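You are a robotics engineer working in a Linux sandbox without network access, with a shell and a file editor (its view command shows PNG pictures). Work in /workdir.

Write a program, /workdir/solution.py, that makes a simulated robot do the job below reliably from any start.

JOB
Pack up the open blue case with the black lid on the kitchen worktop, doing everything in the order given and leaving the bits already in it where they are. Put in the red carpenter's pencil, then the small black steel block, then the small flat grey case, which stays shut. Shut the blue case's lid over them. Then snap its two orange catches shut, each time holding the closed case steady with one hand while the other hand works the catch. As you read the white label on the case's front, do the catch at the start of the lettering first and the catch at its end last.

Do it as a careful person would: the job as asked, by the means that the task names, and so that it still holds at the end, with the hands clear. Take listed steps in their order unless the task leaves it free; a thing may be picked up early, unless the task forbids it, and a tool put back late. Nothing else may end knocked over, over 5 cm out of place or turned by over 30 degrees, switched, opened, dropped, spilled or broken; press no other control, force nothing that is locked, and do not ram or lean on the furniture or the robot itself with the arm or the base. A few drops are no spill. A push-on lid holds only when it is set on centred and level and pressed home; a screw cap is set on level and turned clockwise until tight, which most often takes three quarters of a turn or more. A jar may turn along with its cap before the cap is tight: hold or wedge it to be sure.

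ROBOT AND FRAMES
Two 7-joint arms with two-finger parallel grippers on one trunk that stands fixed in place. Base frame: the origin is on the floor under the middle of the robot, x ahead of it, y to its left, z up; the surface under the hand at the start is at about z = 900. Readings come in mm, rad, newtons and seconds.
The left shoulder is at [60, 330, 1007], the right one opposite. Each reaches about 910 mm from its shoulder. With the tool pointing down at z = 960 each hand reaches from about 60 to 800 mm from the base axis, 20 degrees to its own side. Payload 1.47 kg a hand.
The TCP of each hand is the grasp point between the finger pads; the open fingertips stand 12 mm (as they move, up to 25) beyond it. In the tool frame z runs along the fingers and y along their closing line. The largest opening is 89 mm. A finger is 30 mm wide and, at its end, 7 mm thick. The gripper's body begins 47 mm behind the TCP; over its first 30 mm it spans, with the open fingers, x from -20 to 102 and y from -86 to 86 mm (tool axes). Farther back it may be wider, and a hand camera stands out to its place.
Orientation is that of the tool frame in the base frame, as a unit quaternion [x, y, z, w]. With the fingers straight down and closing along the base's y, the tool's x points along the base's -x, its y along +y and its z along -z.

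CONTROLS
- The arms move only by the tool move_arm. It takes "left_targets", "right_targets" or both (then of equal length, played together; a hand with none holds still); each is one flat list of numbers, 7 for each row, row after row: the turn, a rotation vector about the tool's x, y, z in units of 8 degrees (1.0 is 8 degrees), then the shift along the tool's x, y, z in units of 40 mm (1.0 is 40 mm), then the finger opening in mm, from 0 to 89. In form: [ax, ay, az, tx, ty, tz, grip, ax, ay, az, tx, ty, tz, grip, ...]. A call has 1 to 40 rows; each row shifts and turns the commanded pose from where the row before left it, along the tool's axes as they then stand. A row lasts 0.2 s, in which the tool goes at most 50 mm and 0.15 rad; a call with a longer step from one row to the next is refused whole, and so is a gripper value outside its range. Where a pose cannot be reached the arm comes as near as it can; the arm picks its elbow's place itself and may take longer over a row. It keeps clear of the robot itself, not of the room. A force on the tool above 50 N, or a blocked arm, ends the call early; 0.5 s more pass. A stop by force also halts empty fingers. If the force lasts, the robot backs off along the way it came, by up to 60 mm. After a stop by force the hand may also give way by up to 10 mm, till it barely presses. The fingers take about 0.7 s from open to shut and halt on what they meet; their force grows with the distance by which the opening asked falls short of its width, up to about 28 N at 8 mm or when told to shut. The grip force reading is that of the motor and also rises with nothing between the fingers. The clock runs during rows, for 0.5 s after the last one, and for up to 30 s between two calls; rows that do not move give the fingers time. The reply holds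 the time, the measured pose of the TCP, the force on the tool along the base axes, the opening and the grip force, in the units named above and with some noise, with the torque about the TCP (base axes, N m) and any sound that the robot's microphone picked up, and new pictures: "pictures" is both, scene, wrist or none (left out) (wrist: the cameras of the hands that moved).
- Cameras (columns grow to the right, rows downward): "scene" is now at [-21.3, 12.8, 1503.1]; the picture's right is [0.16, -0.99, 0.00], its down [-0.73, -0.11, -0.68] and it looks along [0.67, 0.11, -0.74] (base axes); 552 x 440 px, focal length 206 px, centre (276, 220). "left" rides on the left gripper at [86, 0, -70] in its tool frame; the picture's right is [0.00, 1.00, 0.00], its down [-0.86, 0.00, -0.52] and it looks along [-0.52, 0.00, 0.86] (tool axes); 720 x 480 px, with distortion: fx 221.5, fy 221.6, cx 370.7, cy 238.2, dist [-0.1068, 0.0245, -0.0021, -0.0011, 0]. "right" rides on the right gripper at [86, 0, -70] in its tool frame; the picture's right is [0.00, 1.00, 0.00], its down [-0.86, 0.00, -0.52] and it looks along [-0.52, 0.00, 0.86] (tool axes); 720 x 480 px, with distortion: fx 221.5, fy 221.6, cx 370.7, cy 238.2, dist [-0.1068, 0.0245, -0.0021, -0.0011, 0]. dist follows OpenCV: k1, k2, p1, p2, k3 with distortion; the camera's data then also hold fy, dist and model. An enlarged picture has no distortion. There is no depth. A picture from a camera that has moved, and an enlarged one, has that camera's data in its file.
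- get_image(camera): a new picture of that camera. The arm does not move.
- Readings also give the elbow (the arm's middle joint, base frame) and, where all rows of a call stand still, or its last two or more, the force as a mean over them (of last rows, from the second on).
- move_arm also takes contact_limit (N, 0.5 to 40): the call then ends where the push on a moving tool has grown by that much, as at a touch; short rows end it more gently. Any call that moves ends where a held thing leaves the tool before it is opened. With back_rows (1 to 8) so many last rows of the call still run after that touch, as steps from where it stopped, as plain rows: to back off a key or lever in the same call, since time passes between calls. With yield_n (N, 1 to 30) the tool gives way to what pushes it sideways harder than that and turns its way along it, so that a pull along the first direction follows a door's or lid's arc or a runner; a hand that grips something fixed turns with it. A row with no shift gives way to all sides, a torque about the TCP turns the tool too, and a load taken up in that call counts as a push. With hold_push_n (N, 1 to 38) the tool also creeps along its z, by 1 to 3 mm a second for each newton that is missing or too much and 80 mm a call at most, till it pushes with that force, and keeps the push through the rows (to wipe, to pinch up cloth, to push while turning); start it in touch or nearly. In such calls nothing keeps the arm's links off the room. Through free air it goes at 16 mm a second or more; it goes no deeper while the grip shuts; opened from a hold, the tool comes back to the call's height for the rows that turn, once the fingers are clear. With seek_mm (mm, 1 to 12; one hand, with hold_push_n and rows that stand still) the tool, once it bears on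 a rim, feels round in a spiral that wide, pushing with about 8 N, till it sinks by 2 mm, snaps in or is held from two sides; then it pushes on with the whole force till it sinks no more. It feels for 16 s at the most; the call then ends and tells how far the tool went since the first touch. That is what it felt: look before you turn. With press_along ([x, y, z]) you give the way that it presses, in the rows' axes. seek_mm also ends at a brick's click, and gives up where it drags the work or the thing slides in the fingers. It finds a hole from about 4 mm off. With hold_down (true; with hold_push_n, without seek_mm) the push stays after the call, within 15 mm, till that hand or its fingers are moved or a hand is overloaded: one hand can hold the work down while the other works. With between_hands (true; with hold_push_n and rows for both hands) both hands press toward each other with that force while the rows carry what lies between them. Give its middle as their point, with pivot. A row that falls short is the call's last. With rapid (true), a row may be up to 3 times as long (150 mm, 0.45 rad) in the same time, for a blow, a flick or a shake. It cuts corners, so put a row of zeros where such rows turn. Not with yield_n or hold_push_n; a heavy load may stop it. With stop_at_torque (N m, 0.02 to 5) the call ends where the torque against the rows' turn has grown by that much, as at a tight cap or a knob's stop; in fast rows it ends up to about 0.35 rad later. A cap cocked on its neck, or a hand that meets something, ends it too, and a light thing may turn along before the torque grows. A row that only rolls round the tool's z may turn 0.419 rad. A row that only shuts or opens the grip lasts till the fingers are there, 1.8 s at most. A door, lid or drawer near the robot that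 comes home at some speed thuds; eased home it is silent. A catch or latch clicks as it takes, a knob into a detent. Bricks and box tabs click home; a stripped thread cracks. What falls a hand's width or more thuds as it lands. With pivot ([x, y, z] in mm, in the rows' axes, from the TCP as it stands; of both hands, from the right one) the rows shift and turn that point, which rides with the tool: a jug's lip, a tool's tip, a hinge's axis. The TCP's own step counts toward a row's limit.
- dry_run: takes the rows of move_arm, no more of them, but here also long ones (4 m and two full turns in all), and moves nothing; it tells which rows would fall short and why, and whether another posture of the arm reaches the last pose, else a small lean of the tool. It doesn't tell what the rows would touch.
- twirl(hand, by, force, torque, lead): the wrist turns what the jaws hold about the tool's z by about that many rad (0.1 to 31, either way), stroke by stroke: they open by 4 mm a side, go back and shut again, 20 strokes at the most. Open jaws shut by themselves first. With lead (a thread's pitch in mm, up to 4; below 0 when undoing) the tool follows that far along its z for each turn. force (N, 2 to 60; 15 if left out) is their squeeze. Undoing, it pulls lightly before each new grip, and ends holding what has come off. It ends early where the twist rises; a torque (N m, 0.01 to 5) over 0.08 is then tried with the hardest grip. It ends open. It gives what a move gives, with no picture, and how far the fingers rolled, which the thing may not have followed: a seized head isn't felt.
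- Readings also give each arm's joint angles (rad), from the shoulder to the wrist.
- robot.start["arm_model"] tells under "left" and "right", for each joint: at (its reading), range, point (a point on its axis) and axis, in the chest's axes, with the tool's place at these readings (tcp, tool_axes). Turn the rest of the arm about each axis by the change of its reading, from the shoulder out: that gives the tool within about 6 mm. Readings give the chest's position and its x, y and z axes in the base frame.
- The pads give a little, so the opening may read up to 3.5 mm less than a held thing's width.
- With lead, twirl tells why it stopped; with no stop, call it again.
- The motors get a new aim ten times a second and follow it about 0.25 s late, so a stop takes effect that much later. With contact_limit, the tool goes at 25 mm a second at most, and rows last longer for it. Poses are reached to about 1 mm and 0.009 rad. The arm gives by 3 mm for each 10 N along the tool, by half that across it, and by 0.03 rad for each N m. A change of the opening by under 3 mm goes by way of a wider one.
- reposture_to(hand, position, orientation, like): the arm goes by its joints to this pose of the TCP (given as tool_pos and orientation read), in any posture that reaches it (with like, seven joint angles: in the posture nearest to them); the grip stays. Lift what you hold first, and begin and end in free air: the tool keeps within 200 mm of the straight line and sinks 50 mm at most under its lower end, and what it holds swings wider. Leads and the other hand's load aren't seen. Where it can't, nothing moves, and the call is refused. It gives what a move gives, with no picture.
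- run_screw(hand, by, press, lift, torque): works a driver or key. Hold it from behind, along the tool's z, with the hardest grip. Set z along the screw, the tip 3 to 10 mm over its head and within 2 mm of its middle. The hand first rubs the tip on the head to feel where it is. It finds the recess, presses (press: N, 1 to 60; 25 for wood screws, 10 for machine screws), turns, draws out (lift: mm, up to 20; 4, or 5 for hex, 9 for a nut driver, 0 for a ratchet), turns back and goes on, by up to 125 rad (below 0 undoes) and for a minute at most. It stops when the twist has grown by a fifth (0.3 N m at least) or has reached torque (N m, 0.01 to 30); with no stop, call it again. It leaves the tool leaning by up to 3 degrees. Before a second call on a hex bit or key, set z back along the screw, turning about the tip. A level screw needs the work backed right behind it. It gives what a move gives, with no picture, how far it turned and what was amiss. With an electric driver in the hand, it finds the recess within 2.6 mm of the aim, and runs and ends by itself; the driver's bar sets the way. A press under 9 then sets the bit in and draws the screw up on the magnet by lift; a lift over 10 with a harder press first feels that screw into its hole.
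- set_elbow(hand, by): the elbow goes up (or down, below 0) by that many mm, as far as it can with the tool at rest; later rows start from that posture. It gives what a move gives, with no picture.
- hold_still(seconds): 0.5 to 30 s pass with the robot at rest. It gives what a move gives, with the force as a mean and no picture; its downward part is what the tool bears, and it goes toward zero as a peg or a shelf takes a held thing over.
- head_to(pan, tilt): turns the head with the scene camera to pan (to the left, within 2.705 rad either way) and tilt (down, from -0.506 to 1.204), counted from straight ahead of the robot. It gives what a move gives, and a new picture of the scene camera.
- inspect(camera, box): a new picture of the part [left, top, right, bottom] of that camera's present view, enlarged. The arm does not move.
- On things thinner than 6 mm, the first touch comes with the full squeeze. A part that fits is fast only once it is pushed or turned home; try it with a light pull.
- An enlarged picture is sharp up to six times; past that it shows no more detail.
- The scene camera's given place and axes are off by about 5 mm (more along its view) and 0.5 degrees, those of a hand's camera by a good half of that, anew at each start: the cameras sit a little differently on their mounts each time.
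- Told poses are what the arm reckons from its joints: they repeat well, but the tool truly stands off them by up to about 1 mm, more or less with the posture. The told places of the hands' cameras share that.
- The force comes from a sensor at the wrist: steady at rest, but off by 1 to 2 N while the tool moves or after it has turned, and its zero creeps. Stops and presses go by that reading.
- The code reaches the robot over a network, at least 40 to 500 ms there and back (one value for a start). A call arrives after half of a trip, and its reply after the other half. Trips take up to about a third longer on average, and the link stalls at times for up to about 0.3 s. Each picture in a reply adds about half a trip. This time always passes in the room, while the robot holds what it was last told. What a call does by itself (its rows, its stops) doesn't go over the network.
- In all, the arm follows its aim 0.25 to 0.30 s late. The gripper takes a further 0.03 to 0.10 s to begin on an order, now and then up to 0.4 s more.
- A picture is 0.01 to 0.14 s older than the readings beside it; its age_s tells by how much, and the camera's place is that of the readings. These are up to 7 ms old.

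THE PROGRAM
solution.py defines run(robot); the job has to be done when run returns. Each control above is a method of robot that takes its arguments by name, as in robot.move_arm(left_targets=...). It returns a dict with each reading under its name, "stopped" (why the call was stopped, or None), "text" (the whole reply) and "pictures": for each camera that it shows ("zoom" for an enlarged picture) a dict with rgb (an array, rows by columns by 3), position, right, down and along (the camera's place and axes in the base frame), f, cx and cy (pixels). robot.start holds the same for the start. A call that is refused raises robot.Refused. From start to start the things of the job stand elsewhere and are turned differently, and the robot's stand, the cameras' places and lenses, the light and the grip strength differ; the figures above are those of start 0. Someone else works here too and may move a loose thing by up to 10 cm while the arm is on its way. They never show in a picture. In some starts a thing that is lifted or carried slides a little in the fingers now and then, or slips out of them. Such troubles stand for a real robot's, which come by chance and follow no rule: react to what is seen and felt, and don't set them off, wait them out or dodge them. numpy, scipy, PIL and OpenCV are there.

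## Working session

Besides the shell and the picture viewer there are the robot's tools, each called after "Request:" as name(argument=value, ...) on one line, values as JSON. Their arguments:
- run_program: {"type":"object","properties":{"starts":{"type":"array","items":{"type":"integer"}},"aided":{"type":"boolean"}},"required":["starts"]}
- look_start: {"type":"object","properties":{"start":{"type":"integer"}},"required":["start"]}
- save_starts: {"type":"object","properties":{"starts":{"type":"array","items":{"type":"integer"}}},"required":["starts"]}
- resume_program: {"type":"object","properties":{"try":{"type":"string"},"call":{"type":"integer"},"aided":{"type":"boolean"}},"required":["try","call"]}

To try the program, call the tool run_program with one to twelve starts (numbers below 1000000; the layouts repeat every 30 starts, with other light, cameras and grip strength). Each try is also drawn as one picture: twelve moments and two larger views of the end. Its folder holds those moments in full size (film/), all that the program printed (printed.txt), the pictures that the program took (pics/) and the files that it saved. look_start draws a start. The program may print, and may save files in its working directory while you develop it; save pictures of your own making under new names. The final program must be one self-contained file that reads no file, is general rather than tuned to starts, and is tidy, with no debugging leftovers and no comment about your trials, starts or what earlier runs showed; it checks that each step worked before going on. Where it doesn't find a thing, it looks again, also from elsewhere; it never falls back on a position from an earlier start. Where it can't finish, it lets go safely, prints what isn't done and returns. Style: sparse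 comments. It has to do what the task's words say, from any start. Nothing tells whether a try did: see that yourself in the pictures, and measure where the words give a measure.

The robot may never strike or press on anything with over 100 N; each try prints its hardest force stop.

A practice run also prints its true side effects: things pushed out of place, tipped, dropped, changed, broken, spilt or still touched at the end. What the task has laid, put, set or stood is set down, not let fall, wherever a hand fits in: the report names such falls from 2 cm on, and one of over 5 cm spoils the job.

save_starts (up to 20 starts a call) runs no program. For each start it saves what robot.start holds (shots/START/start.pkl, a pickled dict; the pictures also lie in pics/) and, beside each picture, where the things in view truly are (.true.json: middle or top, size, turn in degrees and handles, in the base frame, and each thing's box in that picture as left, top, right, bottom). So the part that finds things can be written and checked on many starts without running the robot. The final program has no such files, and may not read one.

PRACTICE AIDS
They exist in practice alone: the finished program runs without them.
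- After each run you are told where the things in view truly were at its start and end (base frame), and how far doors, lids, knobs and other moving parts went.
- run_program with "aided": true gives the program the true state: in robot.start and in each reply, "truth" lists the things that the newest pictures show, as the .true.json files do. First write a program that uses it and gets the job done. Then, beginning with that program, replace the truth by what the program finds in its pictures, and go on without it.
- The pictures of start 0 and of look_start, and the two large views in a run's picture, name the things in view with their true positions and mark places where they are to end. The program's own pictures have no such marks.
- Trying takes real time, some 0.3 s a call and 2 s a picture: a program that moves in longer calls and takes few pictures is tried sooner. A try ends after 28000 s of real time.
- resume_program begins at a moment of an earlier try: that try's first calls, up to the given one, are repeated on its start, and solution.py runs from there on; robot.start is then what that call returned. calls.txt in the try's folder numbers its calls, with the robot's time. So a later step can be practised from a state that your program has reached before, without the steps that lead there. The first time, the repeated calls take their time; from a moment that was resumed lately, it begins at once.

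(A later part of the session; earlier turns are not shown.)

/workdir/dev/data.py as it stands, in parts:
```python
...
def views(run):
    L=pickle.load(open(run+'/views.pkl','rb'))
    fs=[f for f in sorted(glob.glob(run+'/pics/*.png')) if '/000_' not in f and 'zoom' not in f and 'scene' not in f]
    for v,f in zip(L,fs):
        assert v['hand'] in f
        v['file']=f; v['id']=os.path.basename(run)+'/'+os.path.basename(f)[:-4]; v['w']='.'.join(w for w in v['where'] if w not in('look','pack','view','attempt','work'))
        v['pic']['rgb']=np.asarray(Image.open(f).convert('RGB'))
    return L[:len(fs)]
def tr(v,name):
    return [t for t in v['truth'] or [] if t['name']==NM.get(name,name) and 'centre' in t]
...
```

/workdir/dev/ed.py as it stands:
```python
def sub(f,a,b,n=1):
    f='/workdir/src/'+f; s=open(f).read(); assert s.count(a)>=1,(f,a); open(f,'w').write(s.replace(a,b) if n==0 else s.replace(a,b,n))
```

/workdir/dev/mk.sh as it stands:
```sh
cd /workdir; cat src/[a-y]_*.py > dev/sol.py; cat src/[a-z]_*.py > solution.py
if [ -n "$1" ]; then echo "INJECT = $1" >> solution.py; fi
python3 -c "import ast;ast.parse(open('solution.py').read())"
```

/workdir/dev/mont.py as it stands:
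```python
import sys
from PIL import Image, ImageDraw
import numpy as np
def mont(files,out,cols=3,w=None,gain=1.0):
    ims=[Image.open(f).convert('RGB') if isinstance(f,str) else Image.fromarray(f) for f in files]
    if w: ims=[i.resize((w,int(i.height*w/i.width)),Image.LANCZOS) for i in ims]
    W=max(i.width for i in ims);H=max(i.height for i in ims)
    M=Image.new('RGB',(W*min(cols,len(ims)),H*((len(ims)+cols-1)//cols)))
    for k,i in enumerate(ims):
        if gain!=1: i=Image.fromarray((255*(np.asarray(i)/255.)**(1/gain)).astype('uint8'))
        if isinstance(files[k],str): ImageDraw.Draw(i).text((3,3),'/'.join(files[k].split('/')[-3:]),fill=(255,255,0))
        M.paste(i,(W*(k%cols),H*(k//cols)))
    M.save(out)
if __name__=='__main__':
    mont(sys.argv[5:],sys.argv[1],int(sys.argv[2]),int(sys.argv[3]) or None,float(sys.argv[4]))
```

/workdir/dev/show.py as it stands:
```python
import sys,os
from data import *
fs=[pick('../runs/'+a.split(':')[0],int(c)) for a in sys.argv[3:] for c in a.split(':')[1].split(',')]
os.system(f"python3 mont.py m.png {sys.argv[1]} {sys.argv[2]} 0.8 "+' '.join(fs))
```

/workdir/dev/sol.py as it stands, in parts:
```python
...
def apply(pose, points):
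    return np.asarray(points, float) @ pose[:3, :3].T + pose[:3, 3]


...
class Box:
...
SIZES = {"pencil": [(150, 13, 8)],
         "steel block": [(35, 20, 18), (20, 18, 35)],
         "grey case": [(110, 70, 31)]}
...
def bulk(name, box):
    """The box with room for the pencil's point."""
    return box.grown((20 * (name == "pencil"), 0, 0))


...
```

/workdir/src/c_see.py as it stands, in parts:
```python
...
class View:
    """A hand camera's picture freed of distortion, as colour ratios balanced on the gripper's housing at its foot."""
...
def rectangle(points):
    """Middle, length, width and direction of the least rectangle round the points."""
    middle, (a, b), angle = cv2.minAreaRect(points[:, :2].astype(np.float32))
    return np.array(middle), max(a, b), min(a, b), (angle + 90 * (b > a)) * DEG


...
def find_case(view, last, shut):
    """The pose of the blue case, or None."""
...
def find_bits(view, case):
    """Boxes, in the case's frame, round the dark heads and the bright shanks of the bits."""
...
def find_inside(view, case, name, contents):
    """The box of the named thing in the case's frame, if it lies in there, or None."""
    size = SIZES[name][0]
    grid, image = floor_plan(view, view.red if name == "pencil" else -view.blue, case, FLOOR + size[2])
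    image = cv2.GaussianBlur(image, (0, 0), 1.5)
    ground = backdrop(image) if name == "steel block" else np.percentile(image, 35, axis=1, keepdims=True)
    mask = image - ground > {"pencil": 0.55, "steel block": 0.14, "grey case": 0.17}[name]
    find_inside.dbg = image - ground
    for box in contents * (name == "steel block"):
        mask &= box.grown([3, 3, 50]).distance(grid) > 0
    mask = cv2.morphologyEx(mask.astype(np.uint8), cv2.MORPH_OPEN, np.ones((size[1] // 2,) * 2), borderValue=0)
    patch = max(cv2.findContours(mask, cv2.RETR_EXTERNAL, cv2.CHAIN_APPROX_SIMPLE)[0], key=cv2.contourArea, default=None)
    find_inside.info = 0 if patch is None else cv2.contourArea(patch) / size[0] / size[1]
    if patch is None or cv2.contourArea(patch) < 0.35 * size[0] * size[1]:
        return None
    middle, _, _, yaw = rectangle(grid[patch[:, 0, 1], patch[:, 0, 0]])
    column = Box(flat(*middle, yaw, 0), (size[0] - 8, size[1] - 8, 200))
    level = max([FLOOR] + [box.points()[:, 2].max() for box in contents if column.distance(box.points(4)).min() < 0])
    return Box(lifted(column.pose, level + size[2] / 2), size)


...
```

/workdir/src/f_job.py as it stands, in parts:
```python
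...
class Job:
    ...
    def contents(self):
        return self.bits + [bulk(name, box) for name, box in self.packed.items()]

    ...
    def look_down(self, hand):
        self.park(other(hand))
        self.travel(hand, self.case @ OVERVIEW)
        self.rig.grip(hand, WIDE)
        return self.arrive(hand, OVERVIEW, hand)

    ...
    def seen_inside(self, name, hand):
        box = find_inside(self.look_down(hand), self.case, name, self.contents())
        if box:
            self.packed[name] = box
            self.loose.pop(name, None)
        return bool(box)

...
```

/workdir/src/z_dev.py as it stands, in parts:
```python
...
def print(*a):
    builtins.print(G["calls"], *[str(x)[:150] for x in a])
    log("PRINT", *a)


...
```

View /workdir/dev/m.png

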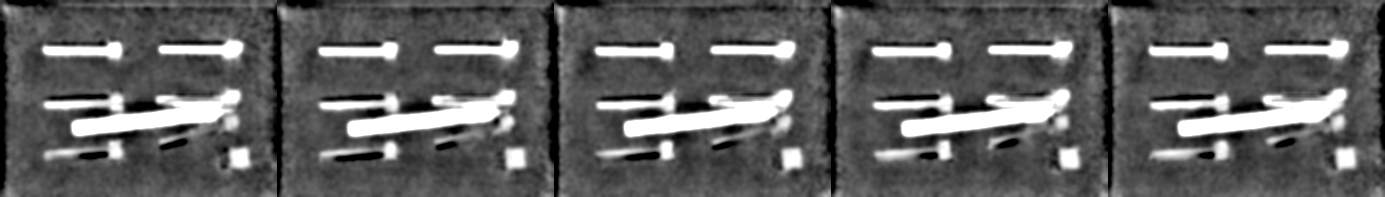

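```bash
cd /workdir/dev; cat > /tmp/e.py <<'EOF'
from ed import sub
sub('f_job.py', '''        box = find_inside(self.look_down(hand), self.case, name, self.contents())
''', '''        view = self.look_down(hand)
        box = find_inside(view, self.case, name, self.contents())
        if not box and name == "steel block":
            # Had it fallen in, it may have taken the place of another thing.
            self.bits = find_bits(view, self.case)[:len(self.bits)]
            self.packed["pencil"] = find_inside(view, self.case, "pencil", self.bits) or self.packed["pencil"]
            box = find_inside(view, self.case, name, self.contents())
''')
sub('c_see.py', '''    middle, _, _, yaw = rectangle(grid[patch[:, 0, 1], patch[:, 0, 0]])
''', '''    middle, length, _, yaw = rectangle(grid[patch[:, 0, 1], patch[:, 0, 0]])
    find_inside.dbg = length
    size = min(SIZES[name], key=lambda lying: abs(lying[0] - length))
''')
EOF
PYTHONPATH=. python3 /tmp/e.py; sh mk.sh; export OMP_NUM_THREADS=1; cat > h2.py <<'EOF'
import sys
from data import *
for run in sorted(glob.glob('../runs/01[2-7]_*')):
  out=[]
  for v in views(run):
    if 'seen_inside' in v['w'] and len(v['packed'])==1:
        T=v['tool']; w=View(v['pic'],T[:3,:3]@np.median(v['offsets'] or [np.zeros(3)],0))
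        p=Box(*v['packed']['pencil'])
        r=find_inside(w,v['case'],'steel block',b0+[bulk('pencil',p)]); k=''
        if not r:
            b=find_bits(w,v['case'])[:12]; p=find_inside(w,v['case'],'pencil',b) or p
            r=find_inside(w,v['case'],'steel block',b+[bulk('pencil',p)]); k='*'
        t=tr(v,'steel block'); e=np.linalg.norm((apply(v['case'],r.centre)-t[0]['centre'])[:2]) if r and t else -1
        out.append(k+(f"L{find_inside.dbg:.0f} e{e:.0f}" if r else '-'))
    elif 'survey.look_down' in v['w']:
        T=v['tool']; w=View(v['pic'],T[:3,:3]@np.median(v['offsets'] or [np.zeros(3)],0)); b0=find_bits(w,find_case(w,v['case'],False))
  print(run[8:],*out,end=' | ')
EOF
python3 h2.py
```

```text
012_start1 L37 e2 | 012_start13 *- L33 e0 | 012_start15 L36 e3 | 012_start20 L35 e3 | 012_start22 L33 e3 | 012_start23 *- L36 e1 | 013_start33 *- L32 e3 | 013_start34 L37 e2 | 013_start35 L36 e1 | 013_start36 L35 e2 | 013_start37 *- L34 e2 | 013_start40 L33 e3 | 013_start41 *- L37 e3 | 013_start42 L35 e2 | 013_start44 L34 e3 | 013_start52 L34 e4 | 014_start42 L33 e2 | 014_start77 *- L37 e2 | 014_start78 L36 e3 | 014_start79 L34 e2 | 014_start81 L35 e1 | 014_start84 L33 e1 | 014_start85 L34 e2 | 014_start86 L36 e2 | 014_start87 L36 e5 | 014_start89 L35 e3 | Traceback (most recent call last):
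  File "/workdir/dev/h2.py", line 5, in <module>
    for v in views(run):
             ~~~~~^^^^^
  File "/workdir/dev/data.py", line 7, in views
    L=pickle.load(open(run+'/views.pkl','rb'))
                  ~~~~^^^^^^^^^^^^^^^^^^^^^^^
FileNotFoundError: [Errno 2] No such file or directory: '../runs/015_start85/views.pkl'
```

```bash
cd /workdir/dev; export OMP_NUM_THREADS=1; sed -i 's/01\[2-7\]/01[67]/' h2.py; python3 h2.py; sh mk.sh '{"pencil": [(0.1,0.5),(0.4,0.8)]}'
```

```text
016_start109 *- L35 e2 | 016_start111 *- L31 e1 | 016_start61 L36 e5 | 016_start64 *- *- *- *- *- *- | 016_start65 *- *- *- *- *- | 016_start72 *- *- *- *- *- *- | 017_start64 *L20 e5 *L20 e6 *L20 e5 *L20 e5 *L20 e5 | 017_start65 L31 e3 | 017_start72 *- *- *- *- *- | 
```

Request:
run_program(starts=[33,34,35,36], aided=true)

```text
start 33: the program ran to its end; ended at 344 s after 162 calls; force stops 0; side effects: none; picture: runs/018_start33/film.png
truly, at the start (base frame, mm): carpenter pencil middle [458.0, 313.0, 904.0], turned -42.0 degrees; boring bit case top [658.0, 50.0, 905.0], turned -90.0 degrees; steel spacer middle [455.0, -405.0, 909.0], turned 46.0 degrees; driver bit case middle [623.0, -231.0, 911.0], turned 75.0 degrees; boring bit case lid middle [780.0, 50.0, 1085.0], turned to 95.0 degrees (shut 0.0, open 105.0); boring bit case middle [658.0, 50.0, 935.0], turned -90.0 degrees; left case catch middle [526.0, 146.0, 966.0], turned to 45.0 degrees (shut 0.0, open 80.0); right case catch middle [526.0, -46.0, 966.0], turned to 45.0 degrees (shut 0.0, open 80.0); work glove middle [693.0, -199.0, 1463.0]
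truly, at the end (base frame, mm): boring bit case lid middle [657.0, 50.0, 977.0], turned to -0.0 degrees (shut 0.0, open 105.0); boring bit case middle [659.0, 50.0, 935.0], turned -90.0 degrees; left case catch middle [545.0, 145.0, 973.0], turned to -0.0 degrees (shut 0.0, open 80.0); right case catch middle [545.0, -47.0, 973.0], turned to 0.1 degrees (shut 0.0, open 80.0); screw clamp middle [649.0, 338.0, 1471.0], turned -90.0 degrees; clamp pad middle [679.0, 338.0, 1455.0], slid to 0.1 (shut -12.0, open 8.0); clamp arm middle [641.0, 338.0, 1499.0], slid to 0.0 (shut -31.0, open 55.0)
truly, parts that move: boring bit case lid turns from 0 (shut) to 105 (open) degrees: 95 at the start, -0 to 95.3 on the way, -0 at the end; left case catch turns from 0 (shut) to 80 (open) degrees: 45 at the start, 0 to 49.5 on the way, -0 at the end; right case catch turns from 0 (shut) to 80 (open) degrees: 45 at the start, 0.1 to 45.2 on the way, 0.1 at the end; driver bit case lid turns from 0 (shut) to 105 (open) degrees: -0 at the start, -0 to -0 on the way, -0 at the end; driver bit case catch turns from 0 (shut) to 80 (open) degrees: -0 at the start, -0 to -0 on the way, -0 at the end; dishwasher start button slides from 0 (shut) to 4 (open) mm: -0 at the start, -0 to -0 on the way, -0 at the end; clamp pad slides from -12 (shut) to 8 (open) mm: 0.1 at the start, 0.1 to 0.1 on the way, 0.1 at the end; clamp arm slides from -31 (shut) to 55 (open) mm: 0 at the start, 0 to 0 on the way, 0 at the end
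19 the left hand was stopped: INJECTED
35 the left hand was stopped: INJECTED
161 The case is packed and latched.

start 34: the program ran to its end; ended at 297 s after 138 calls; force stops 0; side effects: pencil was dropped, not set down; carpenter pencil was let fall 8 cm into its place; picture: runs/018_start34/film.png
truly, at the start (base frame, mm): carpenter pencil middle [684.0, 214.0, 904.0], turned -13.0 degrees; boring bit case top [540.0, -96.0, 905.0], turned -90.0 degrees; steel spacer middle [431.0, -479.0, 909.0], turned -162.0 degrees; driver bit case middle [503.0, -374.0, 911.0], turned 94.0 degrees; boring bit case lid middle [662.0, -96.0, 1085.0], turned to 95.0 degrees (shut 0.0, open 105.0); boring bit case middle [540.0, -96.0, 935.0], turned -90.0 degrees; left case catch middle [408.0, 0.0, 966.0], turned to 45.0 degrees (shut 0.0, open 80.0); right case catch middle [408.0, -192.0, 966.0], turned to 45.0 degrees (shut 0.0, open 80.0); screw clamp middle [599.0, 338.0, 1471.0], turned -90.0 degrees; work glove middle [643.0, -199.0, 1463.0]; boring bit middle [485.0, -37.0, 916.0], turned -86.0 degrees
truly, at the end (base frame, mm): boring bit case lid middle [540.0, -96.0, 977.0], turned to -0.0 degrees (shut 0.0, open 105.0); boring bit case middle [541.0, -96.0, 935.0], turned -90.0 degrees; left case catch middle [427.0, 0.0, 973.0], turned to -0.0 degrees (shut 0.0, open 80.0); right case catch middle [427.0, -192.0, 973.0], turned to 0.0 degrees (shut 0.0, open 80.0); screw clamp middle [599.0, 338.0, 1471.0], turned -90.0 degrees; clamp pad middle [629.0, 338.0, 1455.0], slid to 0.1 (shut -12.0, open 8.0); clamp arm middle [591.0, 338.0, 1499.0], slid to 0.0 (shut -31.0, open 55.0)
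truly, parts that move: boring bit case lid turns from 0 (shut) to 105 (open) degrees: 95 at the start, -0 to 95.1 on the way, -0 at the end; left case catch turns from 0 (shut) to 80 (open) degrees: 45 at the start, 0 to 45.2 on the way, -0 at the end; right case catch turns from 0 (shut) to 80 (open) degrees: 45 at the start, 0 to 45.3 on the way, 0 at the end; driver bit case lid turns from 0 (shut) to 105 (open) degrees: -0 at the start, -0 to -0 on the way, -0 at the end; driver bit case catch turns from 0 (shut) to 80 (open) degrees: -0 at the start, -0 to -0 on the way, -0 at the end; clamp pad slides from -12 (shut) to 8 (open) mm: 0.1 at the start, 0.1 to 0.1 on the way, 0.1 at the end; clamp arm slides from -31 (shut) to 55 (open) mm: 0 at the start, 0 to 0 on the way, 0 at the end
20 the left hand was stopped: INJECTED
36 the left hand was stopped: INJECTED
137 The case is packed and latched.

start 35: the program ran to its end; ended at 323 s after 148 calls; force stops 0; side effects: none; picture: runs/018_start35/film.png
truly, at the start (base frame, mm): carpenter pencil middle [403.0, 272.0, 904.0], turned 164.0 degrees; boring bit case top [472.0, 0.0, 905.0], turned -90.0 degrees; steel spacer middle [444.0, -371.0, 909.0], turned -19.0 degrees; driver bit case middle [482.0, -270.0, 911.0], turned -90.0 degrees; boring bit case lid middle [594.0, 0.0, 1085.0], turned to 95.0 degrees (shut 0.0, open 105.0); boring bit case middle [472.0, 0.0, 935.0], turned -90.0 degrees; left case catch middle [340.0, 96.0, 966.0], turned to 45.0 degrees (shut 0.0, open 80.0); right case catch middle [340.0, -96.0, 966.0], turned to 45.0 degrees (shut 0.0, open 80.0); boring bit middle [417.0, 59.0, 916.0], turned -86.0 degrees; boring bit middle [416.0, -61.0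, 916.0], turned -92.0 degrees; driver bit case catch middle [445.0, -270.0, 928.0], turned to -0.0 degrees (shut 0.0, open 80.0); work glove middle [693.0, -249.0, 1463.0]
truly, at the end (base frame, mm): boring bit case lid middle [472.0, 0.0, 977.0], turned to -0.0 degrees (shut 0.0, open 105.0); boring bit case middle [473.0, 0.0, 935.0], turned -90.0 degrees; left case catch middle [359.0, 96.0, 973.0], turned to -0.0 degrees (shut 0.0, open 80.0); right case catch middle [359.0, -96.0, 973.0], turned to 0.0 degrees (shut 0.0, open 80.0); screw clamp middle [649.0, 288.0, 1471.0], turned -90.0 degrees; clamp pad middle [678.0, 288.0, 1455.0], slid to 0.1 (shut -12.0, open 8.0); clamp arm middle [641.0, 288.0, 1499.0], slid to 0.0 (shut -31.0, open 55.0)
truly, parts that move: boring bit case lid turns from 0 (shut) to 105 (open) degrees: 95 at the start, -0 to 95.1 on the way, -0 at the end; left case catch turns from 0 (shut) to 80 (open) degrees: 45 at the start, 0 to 45.2 on the way, -0 at the end; right case catch turns from 0 (shut) to 80 (open) degrees: 45 at the start, 0 to 45.3 on the way, 0 at the end; driver bit case catch turns from 0 (shut) to 80 (open) degrees: -0 at the start, -0 to -0 on the way, -0 at the end; driver bit case lid turns from 0 (shut) to 105 (open) degrees: -0 at the start, -0 to -0 on the way, -0 at the end; clamp pad slides from -12 (shut) to 8 (open) mm: 0.1 at the start, 0.1 to 0.1 on the way, 0.1 at the end; clamp arm slides from -31 (shut) to 55 (open) mm: 0 at the start, 0 to 0 on the way, 0 at the end
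20 the left hand was stopped: INJECTED
54 the fingers missed the steel block
147 The case is packed and latched.

start 36: the program ran to its end; ended at 298 s after 151 calls; force stops 0; side effects: pencil was dropped, not set down; carpenter pencil was let fall 10 cm into its place; picture: runs/018_start36/film.png
truly, at the start (base frame, mm): carpenter pencil middle [458.0, 292.0, 904.0], turned -115.0 degrees; boring bit case top [536.0, -91.0, 905.0], turned -90.0 degrees; steel spacer middle [319.0, -182.0, 909.0], turned -156.0 degrees; driver bit case middle [550.0, -374.0, 911.0], turned -90.0 degrees; boring bit case lid middle [658.0, -90.0, 1085.0], turned to 95.0 degrees (shut 0.0, open 105.0); boring bit case middle [536.0, -91.0, 935.0], turned -90.0 degrees; left case catch middle [403.0, 4.0, 966.0], turned to 45.0 degrees (shut 0.0, open 80.0); right case catch middle [405.0, -188.0, 966.0], turned to 45.0 degrees (shut 0.0, open 80.0); screw clamp middle [599.0, 338.0, 1471.0], turned -90.0 degrees; work glove middle [643.0, -199.0, 1463.0]; clamp arm middle [591.0, 338.0, 1499.0], slid to 0.0 (shut -31.0, open 55.0); clamp pad middle [629.0, 338.0, 1455.0], slid to 0.1 (shut -12.0, open 8.0)
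truly, at the end (base frame, mm): boring bit case lid middle [536.0, -91.0, 977.0], turned to -0.0 degrees (shut 0.0, open 105.0); boring bit case middle [537.0, -91.0, 935.0], turned -90.0 degrees; left case catch middle [422.0, 4.0, 973.0], turned to 0.0 degrees (shut 0.0, open 80.0); right case catch middle [424.0, -188.0, 973.0], turned to 0.1 degrees (shut 0.0, open 80.0); screw clamp middle [599.0, 338.0, 1471.0], turned -90.0 degrees; clamp pad middle [629.0, 338.0, 1455.0], slid to 0.1 (shut -12.0, open 8.0); clamp arm middle [591.0, 338.0, 1499.0], slid to 0.0 (shut -31.0, open 55.0); screw clamp middle [599.0, 692.0, 1476.0], turned -90.0 degrees
truly, parts that move: boring bit case lid turns from 0 (shut) to 105 (open) degrees: 95 at the start, -0 to 95.1 on the way, -0 at the end; left case catch turns from 0 (shut) to 80 (open) degrees: 45 at the start, 0 to 45.2 on the way, 0 at the end; right case catch turns from 0 (shut) to 80 (open) degrees: 45 at the start, 0.1 to 45.2 on the way, 0.1 at the end; clamp arm slides from -31 (shut) to 55 (open) mm: 0 at the start, 0 to 0 on the way, 0 at the end; clamp pad slides from -12 (shut) to 8 (open) mm: 0.1 at the start, 0.1 to 0.1 on the way, 0.1 at the end; driver bit case catch turns from 0 (shut) to 80 (open) degrees: -0 at the start, -0 to -0 on the way, -0 at the end; driver bit case lid turns from 0 (shut) to 105 (open) degrees: -0 at the start, -0 to -0 on the way, -0 at the end
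20 the left hand was stopped: INJECTED
36 the left hand was stopped: INJECTED
52 the right hand was stopped: stopped in row 8 (right hand): the held thing left the tool; the commanded pose is now the measured one
150 The case is packed and latched.
```

```bash
cd /workdir; for r in 016_start61 018_start34 018_start36 018_start35; do echo $r; grep -E "INJECTED|held thing|inside|plan " runs/$r/log.txt | grep -v PRINT | sed 's/| q.*//' | cut -c1-170; done; ls runs/016_start61; grep -h "held thing" runs/*/log.txt | grep -v PRINT | sed 's/| q.*//' | cut -c1-150; cd dev; python3 show.py 2 720 018_start34:44 018_start36:44
```

```text
016_start61
8 plan pencil [605.6 378.2 904. ] 167 left (2, 0, 0, 20, 1) 37.1 3.7 0.6
11 plan pencil [605.3 380.3 904. ] 166 left (2, 0, 0, 20, 1) 37.1 3.7 0.6
25 move seen_inside.look_down.travel left 68.8 17 [358.6, 13.7, 1060.4] F [0.0, -0.2, 0.3] gap 18.7  
26 move seen_inside.look_down left 70.7 2 [358.6, 13.5, 1060.4] F [0.1, -0.1, 0.7] gap 88.7  
27 look seen_inside.look_down.arrive left case True m1.00 s0.91 lid 95 [-0.3  1.1 -0.4] | gre [-1.4 -0.5  0.9] 0.6s
27 inside pencil 1.08 [-28.   -3.5   9. ]
27 plan steel block [ 446.6 -361.2  909. ] 28 right (1, 0, 0, 22, 2) 55.3 7.6 3.0
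31 plan steel block [ 444.9 -366.4  909. ] 21 right (1, 0, 0, 22, 2) 59.2 7.6 3.0
37 move put.arrive.travel right 100.5 15 [449.1, -194.6, 1031.0] F [0.0, 0.0, -0.1] gap 0.0 STOP INJECTED 
43 plan steel block [ 511.7 -302.1  909. ] 9 right (1, 0, 0, 22, 2) 16.3 7.6 3.0
46 plan steel block [ 509.9 -301.1  909. ] 3 right (1, 0, 0, 22, 2) 12.9 7.6 3.0
52 move put.arrive.travel right 139.4 19 [457.3, -82.9, 1030.3] F [0.0, 0.0, 0.0] gap 0.0 heard: thud STOP INJECTED 
59 move search.seen_inside.look_down.travel right 154.2 4 [357.4, 13.9, 1060.1] F [0.2, 0.4, 0.0] gap 88.7  
60 look search.seen_inside.look_down.arrive right case True m1.00 s0.91 lid 95 [ 1.3 -0.3 -0.5] | gre [-0.1  0.1  0.6] 2.7s
60 inside steel block 0.96 [  62.  -123.5   14. ]
60 plan grey case [ 477.1 -219.9  915.5] -89 right (0, 0, 0, 19, 12) 44.7 3.6 0.0
62 plan grey case [ 475.2 -218.1  915.5] 90 right (0, 0, 0, 19, 12) 29.0 3.6 0.0
75 move seen_inside.look_down.travel right 197.3 6 [357.2, 13.1, 1059.7] F [0.0, -0.2, -0.4] gap 88.7  
76 look seen_inside.look_down.arrive right case True m0.98 s0.91 lid 95 [ 0.6 -0.3 -0.5] 0.7s
76 inside grey case 1.22 [-39.5 -41.5  32.5]
018_start34
10 plan pencil [674.9 214.2 904. ] 168 left (2, 0, 0, 20, 1) 37.1 3.7 0.6
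13 plan pencil [672.3 217.5 904. ] 166 left (2, 0, 0, 20, 1) 37.1 3.7 0.6
20 move put.arrive.travel left 58.4 17 [520.8, 128.9, 1031.4] F [0.0, 0.1, -0.2] gap 0.0 heard: thud STOP INJECTED 
26 plan pencil [519.4 160.8 904. ] 164 left (2, 0, 0, 20, 1) 35.5 3.7 0.6
29 plan pencil [517.4 161.1 904. ] 164 left (2, 0, 0, 20, 1) 35.8 3.7 0.6
36 move put.arrive.travel left 87.4 15 [513.6, -1.3, 1031.4] F [-0.1, -0.1, -0.3] gap 0.0 STOP INJECTED 
43 move search.seen_inside.look_down.travel right 100.7 3 [443.6, -95.1, 1059.9] F [-0.8, -0.6, -0.5] gap 88.8  
44 look search.seen_inside.look_down.arrive right case True m1.00 s0.91 lid 95 [ 1.   0.5 -0.2] 0.1s
44 inside pencil 1.23 [-31.6  83.3  21. ]
44 plan steel block [ 431.7 -472.   909. ] 24 right (0, 0, 0, 22, 2) 39.4 3.1 1.9
47 plan steel block [ 431.9 -477.7  909. ] 21 right (0, 0, 0, 22, 2) 37.5 3.1 1.9
60 move seen_inside.look_down.travel right 136.4 6 [442.7, -93.8, 1058.5] F [0.5, 0.1, 0.3] gap 26.0  
61 move seen_inside.look_down right 137.9 2 [443.0, -93.9, 1058.7] F [0.0, -0.2, 0.4] gap 88.8  
62 look seen_inside.look_down.arrive right case True m1.00 s0.92 lid 95 [ 0.8  0.3 -0.2] 0.5s
62 inside steel block 0.87 [-28. -49.  14.]
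62 plan grey case [ 505.2 -371.9  915.5] 93 right (0, 0, 0, 19, 12) 34.2 -6.0 12.0
64 plan grey case [ 506.1 -376.1  915.5] 94 right (0, 0, 0, 19, 12) 37.4 -6.0 12.0
77 move seen_inside.look_down.travel right 172.7 6 [443.4, -95.6, 1059.6] F [0.1, -0.1, 0.1] gap 88.8  
78 look seen_inside.look_down.arrive right case True m1.00 s0.92 lid 95 [ 0.5  0.5 -0.2] 0.3s
78 inside grey case 0.54 [-29.5  27.5  42.5]
018_start36
10 plan pencil [462.4 296.4 904. ] 67 left (0, 0, 0, 20, 1) 65.4 4.5 0.0
13 plan pencil [461. 300. 904.] 65 left (0, 0, 0, 20, 1) 66.3 4.5 0.0
20 move put.arrive.travel left 51.5 15 [480.1, 132.6, 1031.7] F [0.0, -0.1, -0.1] gap 0.0 heard: thud STOP INJECTED 
26 plan pencil [483.3 168.  904. ] 75 left (0, 0, 0, 20, 1) 53.1 4.5 0.0
29 plan pencil [480.2 167.5 904. ] 75 left (0, 0, 0, 20, 1) 54.8 4.5 0.0
36 move put.arrive.travel left 81.0 17 [501.5, -36.5, 1030.7] F [-0.1, -0.1, -0.1] gap 0.0 STOP INJECTED 
43 move search.seen_inside.look_down.travel right 93.2 2 [439.6, -92.0, 1059.6] F [-3.4, 0.5, -0.6] gap 88.7  
44 look search.seen_inside.look_down.arrive right case True m1.00 s0.92 lid 95 [1.6 1.1 0.5] | ste [-3.  -0.5  3.5] 1.9s
44 inside pencil 0.77 [-26.8  66.1   9. ]
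44 plan steel block [ 321.6 -180.3  909. ] 27 right (0, 0, 0, 22, 2) 19.4 3.6 0.8
47 plan steel block [ 318.1 -181.8  909. ] 23 right (0, 0, 0, 22, 2) 12.6 3.6 0.8
52 move take right 111.8 8 [317.8, -181.6, 1009.2] F [0.4, 0.1, 0.1] gap 0.0 STOP stopped in row 8 (right hand): the held thing left the tool; the commanded pose is now t
58 plan steel block [ 320.6 -181.5  909. ] 28 right (0, 0, 0, 22, 2) 19.2 3.6 0.8
61 plan steel block [ 318.9 -182.1  909. ] 26 right (0, 0, 0, 22, 2) 15.7 3.6 0.8
74 move seen_inside.look_down.travel right 153.7 6 [440.1, -90.0, 1058.7] F [0.3, -0.1, -0.5] gap 25.9  
75 move seen_inside.look_down right 155.2 2 [439.7, -89.5, 1058.8] F [0.5, -0.3, 0.0] gap 88.7  
76 look seen_inside.look_down.arrive right case True m1.00 s0.92 lid 95 [1.1 0.9 0.5] 1.6s
76 inside steel block 0.96 [-29.5 -53.5  14. ]
76 plan grey case [ 548.7 -377.3  915.5] 91 right (0, 0, 0, 19, 12) 34.0 0.3 0.0
78 plan grey case [ 546.  -377.   915.5] 90 right (0, 0, 0, 19, 12) 34.0 0.3 0.0
91 move seen_inside.look_down.travel right 186.7 6 [438.9, -90.8, 1060.3] F [0.1, -0.4, -0.4] gap 88.7  
92 look seen_inside.look_down.arrive right case True m1.00 s0.92 lid 95 [1.6 1.1 0.5] 0.4s
92 inside grey case 1.39 [-35.   69.   32.5]
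018_start35
10 plan pencil [414.1 268.7 904. ] 164 left (2, 0, 0, 20, 1) 47.3 4.3 0.0
13 plan pencil [411.  269.9 904. ] 164 left (2, 0, 0, 20, 1) 48.4 4.3 0.0
20 move put.arrive.travel left 55.2 12 [441.1, 171.3, 1031.2] F [0.1, 0.2, 0.1] gap 0.0 STOP INJECTED 
26 plan pencil [470.6 194.2 904. ] 158 left (2, -42, 32, 12, 1) 5.8 -6.5 55.1
29 plan pencil [469.3 194.  904. ] 158 left (2, -42, 32, 12, 1) 5.3 -6.5 56.5
43 move seen_inside.look_down.travel left 97.3 3 [373.5, 1.0, 1060.1] F [0.4, -0.2, -0.2] gap 18.8  
44 move seen_inside.look_down left 99.0 2 [373.3, 0.8, 1060.1] F [0.0, -0.4, 0.0] gap 88.8  
45 look seen_inside.look_down.arrive left case True m1.00 s0.92 lid 95 [ 0.4  0.3 -0.4] 0.1s
45 inside pencil 1.36 [ 6.6 66.8 21. ]
45 plan steel block [ 442.1 -362.7  909. ] 162 right (1, 0, 0, 22, 2) 24.3 7.6 3.0
49 plan steel block [ 442.9 -372.9  909. ] 162 right (2, 0, 0, 22, 2) 10.5 3.0 1.9
59 plan steel block [ 394.3 -417.   909. ] 162 right (2, 0, 0, 22, 2) 53.1 3.0 1.9
62 plan steel block [ 392.9 -417.3  909. ] 163 right (2, 0, 0, 22, 2) 52.2 3.0 1.9
74 move seen_inside.look_down.travel right 169.5 6 [377.2, 0.3, 1059.9] F [-0.4, 0.1, -0.2] gap 26.1  
75 move seen_inside.look_down right 171.1 2 [377.3, 0.4, 1060.1] F [-0.3, -0.1, -0.3] gap 88.8  
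76 look seen_inside.look_down.arrive right case True m1.00 s0.91 lid 95 [ 2.  -0.6 -0.2] 2.9s
76 inside steel block 1.0 [-28. -49.  14.]
76 plan grey case [ 479.1 -270.6  915.5] 90 right (0, 0, 0, 19, 12) 30.0 -6.0 12.0
78 plan grey case [ 478.7 -271.2  915.5] 89 right (0, 0, 0, 19, 12) 30.3 -6.0 12.0
90 move seen_inside.look_down.travel right 208.2 6 [376.8, -0.3, 1060.1] F [-0.2, 0.1, -0.4] gap 88.8  
91 look seen_inside.look_down.arrive right case True m1.00 s0.91 lid 95 [ 2.  -0.7 -0.2] 0.3s
91 inside grey case 0.87 [-44.5  19.5  42.5]
calls.txt
film
film.png
label.png
log.txt
pics
printed.txt
solution.py
views.pkl
38 move put.arrive.travel right 89.5 28 [494.4, -146.5, 1033.9] F [0.0, 0.0, -0.5] gap 0.0 heard: thud STOP stopped in row 8 (right hand): the held th
57 move put.arrive.travel right 146.0 18 [615.4, -298.4, 1032.7] F [0.0, 1.7, -0.1] gap 0.0 heard: thud STOP stopped in row 12 (right hand): the held 
95 move put.arrive.travel right 216.6 16 [493.3, -1.5, 1032.7] F [2.1, -0.2, -0.8] gap 0.0 STOP stopped in row 16 (right hand): the held thing left th
47 move take right 138.0 7 [565.1, -257.1, 1006.3] F [-0.2, -0.8, 0.2] gap 0.0 STOP stopped in row 7 (right hand): the held thing left the tool; the c
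49 move take right 117.1 8 [495.0, -533.0, 1016.2] F [-0.6, 0.1, 0.4] gap 0.0 STOP stopped in row 8 (right hand): the held thing left the tool; the co
103 move take right 273.6 8 [491.9, -153.0, 1035.7] F [0.1, -0.5, 0.1] gap 0.0 STOP stopped in row 8 (right hand): the held thing left the tool; the c
52 move take right 111.8 8 [317.8, -181.6, 1009.2] F [0.4, 0.1, 0.1] gap 0.0 STOP stopped in row 8 (right hand): the held thing left the tool; the com
```

View /workdir/dev/m.png

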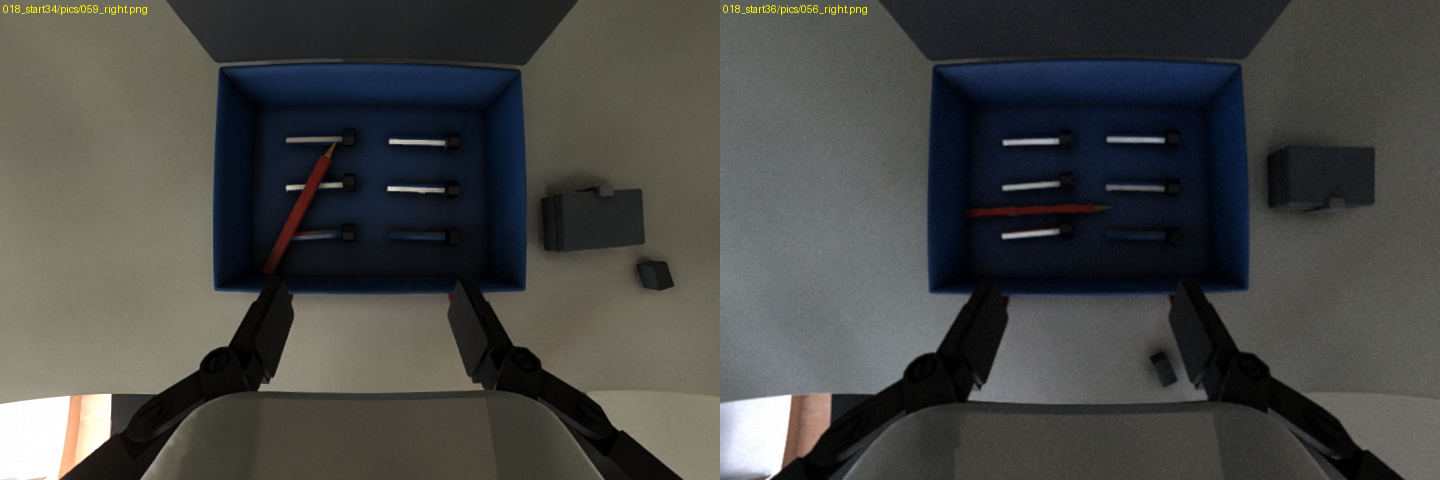

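```bash
cd /workdir; for f in $(grep -l "put.arrive.*held thing" runs/*/log.txt); do echo $f; grep -E "held thing|^[0-9]+ inside|plan " $f | grep -v PRINT | sed 's/| q.*//' | cut -c1-130; done; grep -n -i -E "fall|drop" runs/018_start34/calls.txt runs/016_start61/calls.txt | head; head -c 600 runs/016_start61/calls.txt
```

```text
runs/011_start23/log.txt
8 plan pencil [459.1 398.  904. ] 111 left (0, 0, 0, 20, 1) 67.6 4.5 0.0
11 plan pencil [458.1 394.2 904. ] 111 left (0, 0, 0, 20, 1) 68.2 4.5 0.0
28 inside pencil 1.17 [23. -4.  9.]
28 plan steel block [ 550.8 -104.5  909. ] 134 right (0, 0, 16, 22, 2) 14.7 3.0 5.9
32 plan steel block [ 548.7 -105.2  909. ] 129 right (0, 0, 16, 22, 2) 17.1 3.0 5.9
38 move put.arrive.travel right 89.5 28 [494.4, -146.5, 1033.9] F [0.0, 0.0, -0.5] gap 0.0 heard: thud STOP stopped in row 8 (righ
44 plan steel block [ 533.4 -126.6  909. ] 130 right (0, 0, 0, 22, 2) 9.8 3.1 2.4
47 plan steel block [ 530.9 -127.4  909. ] 129 right (3, 0, 0, 22, 2) 13.4 6.7 3.0
63 inside steel block 0.98 [   0.  -118.5   14. ]
63 plan grey case [ 445.7 -198.   915.5] 70 right (0, 0, 0, 19, 12) 53.6 3.6 0.0
65 plan grey case [ 444.6 -199.8  915.5] 66 right (0, 0, 0, 19, 12) 56.4 3.6 0.0
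79 inside grey case 0.79 [-53.5 -42.   32.5]
runs/011_start28/log.txt
12 inside pencil 0 None
15 plan pencil [802.9  78.9 904. ] 0 None
28 plan pencil [726.1 115.  904. ] 2 left (0, 0, 24, 20, 1) 36.5 2.4 9.2
31 plan pencil [725.1 114.8 904. ] 2 left (0, 0, 24, 20, 1) 36.3 2.4 9.2
47 inside pencil 1.05 [-28.  -6.   9.]
47 plan steel block [ 549.  -502.5  909. ] 11 right (0, 0, 0, 22, 2) 14.9 1.7 4.5
51 plan steel block [ 548.4 -505.1  909. ] 14 right (0, 0, 0, 22, 2) 14.6 1.7 4.5
57 move put.arrive.travel right 146.0 18 [615.4, -298.4, 1032.7] F [0.0, 1.7, -0.1] gap 0.0 heard: thud STOP stopped in row 12 (ri
63 plan steel block [ 589.6 -381.6  909. ] 44 right (3, 0, 0, 22, 2) 30.5 7.6 3.0
66 plan steel block [ 589.  -381.9  909. ] 39 right (1, 0, 0, 22, 2) 18.9 7.6 3.0
82 inside steel block 1.19 [ -5.5 118.   14. ]
82 plan grey case [ 637.7 -520.2  915.5] 58 right (0, 0, 0, 19, 12) 34.0 3.6 0.0
84 plan grey case [ 642.1 -526.8  915.5] 57 right (0, 0, 0, 19, 12) 34.0 3.6 0.0
99 inside grey case 1.1 [-38.  -39.5  32.5]
runs/011_start8/log.txt
8 plan pencil [579.  322.1 904. ] 49 left (0, 0, 0, 20, 1) 37.1 4.6 0.0
11 plan pencil [579.1 323.4 904. ] 49 left (0, 0, 0, 20, 1) 37.1 4.6 0.0
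28 inside pencil 1.08 [-26.5  -7.    9. ]
31 inside steel block 0 None
43 plan steel block [ 363.1 -254.8  909. ] 112 right (3, 0, 16, 22, 2) 10.4 7.0 7.0
46 plan steel block [ 362.  -256.2  909. ] 116 right (3, 0, 16, 22, 2) 13.4 7.0 7.0
56 plan steel block [ 338.7 -223.9  909. ] 116 right (3, 0, 16, 22, 2) 18.7 7.0 7.0
59 plan steel block [ 338.5 -224.   909. ] 116 right (3, 0, 16, 22, 2) 18.9 7.0 7.0
86 plan steel block [ 338.5 -223.3  909. ] 118 right (3, 0, 16, 22, 2) 19.4 7.0 7.0
89 plan steel block [ 338.4 -223.3  909. ] 117 right (3, 0, 8, 22, 2) 9.6 7.0 6.3
95 move put.arrive.travel right 216.6 16 [493.3, -1.5, 1032.7] F [2.1, -0.2, -0.8] gap 0.0 STOP stopped in row 16 (right hand): th
103 inside steel block 0.75 [-81.8 -55.9  14. ]
103 plan grey case [ 530.3 -373.4  915.5] 78 right (0, 0, 0, 19, 12) 26.9 0.3 0.0
105 plan grey case [ 533.7 -377.8  915.5] 78 right (0, 0, 0, 19, 12) 29.6 0.3 0.0
120 inside grey case 0.58 [12.5 74.5 42.5]
1 0.2 s get_image
2 0.7 s get_image
3 8.2 s move_arm
4 8.4 s get_image
5 18.6 s move_arm
6 18.9 s get_image
7 25.2 s move_arm
8 25.6 s get_image
9 30.4 s move_arm
10 33.9 s move_arm
11 34.2 s get_image
12 35.6 s move_arm
13 39.0 s move_arm
14 41.0 s move_arm
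15 42.0 s move_arm
16 43.7 s move_arm
17 46.1 s move_arm
18 52.5 s move_arm
19 52.8 s get_image
20 57.7 s move_arm
21 59.7 s move_arm
22 61.1 s move_arm
23 62.7 s move_arm
24 64.6 s move_arm
25 68.8 s move_arm
26 70.7 s move_arm
27 70.9 s get_image
28 75.3 s move_arm
29 77.0 s move_arm
30 82.3 s move_arm
31 82.8 s get_image
32 87.2 s move_
```

View /workdir/runs/016_start61/film.png

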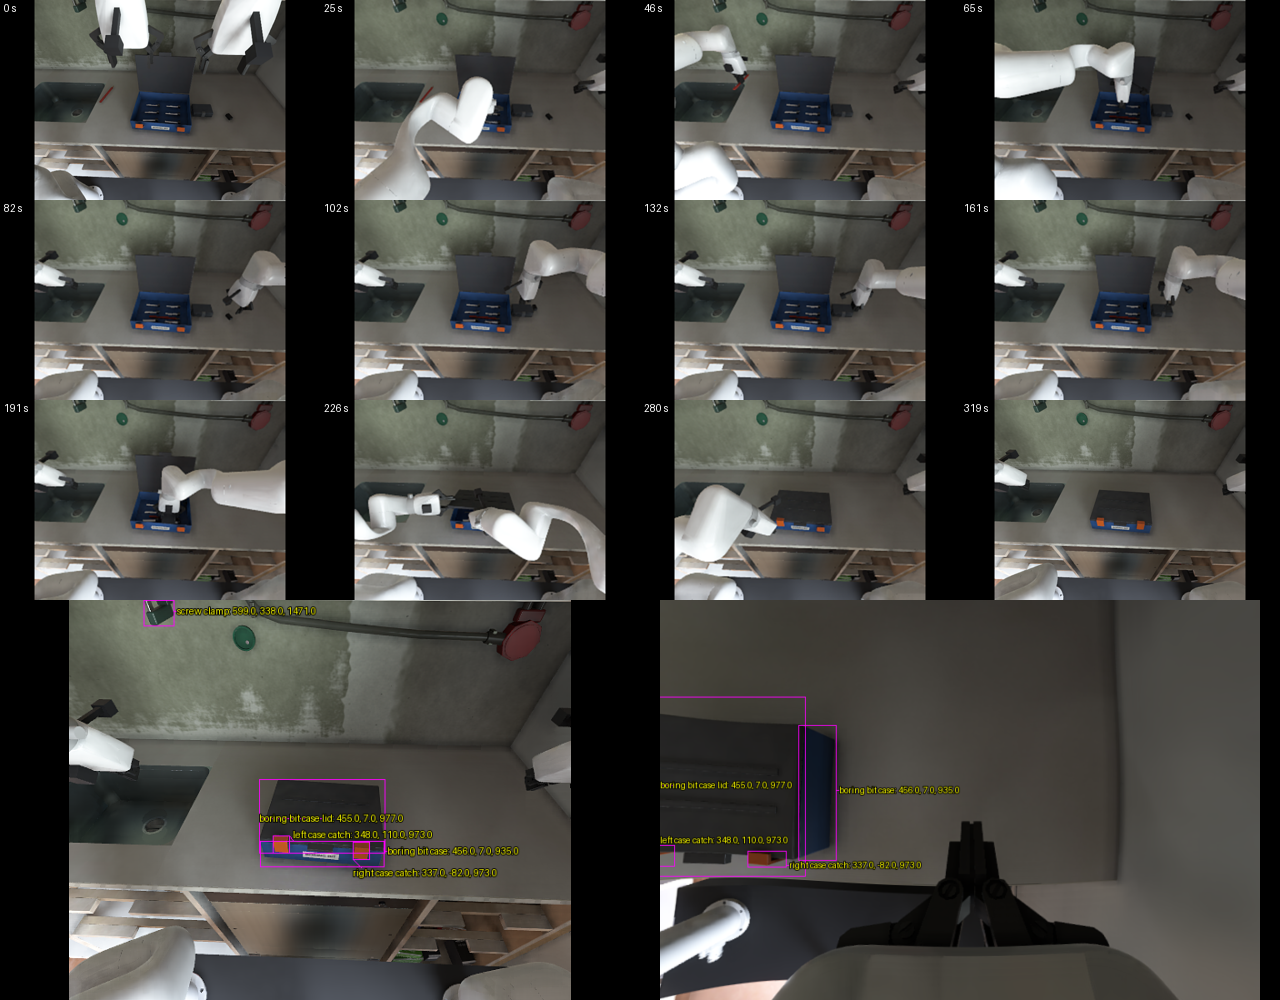

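```bash
cd /workdir/dev; sh mk.sh '{"steel block": [(0.9,0.95)], "grey case": [(0.05,0.9)]}'
```

```text
(no output)
```

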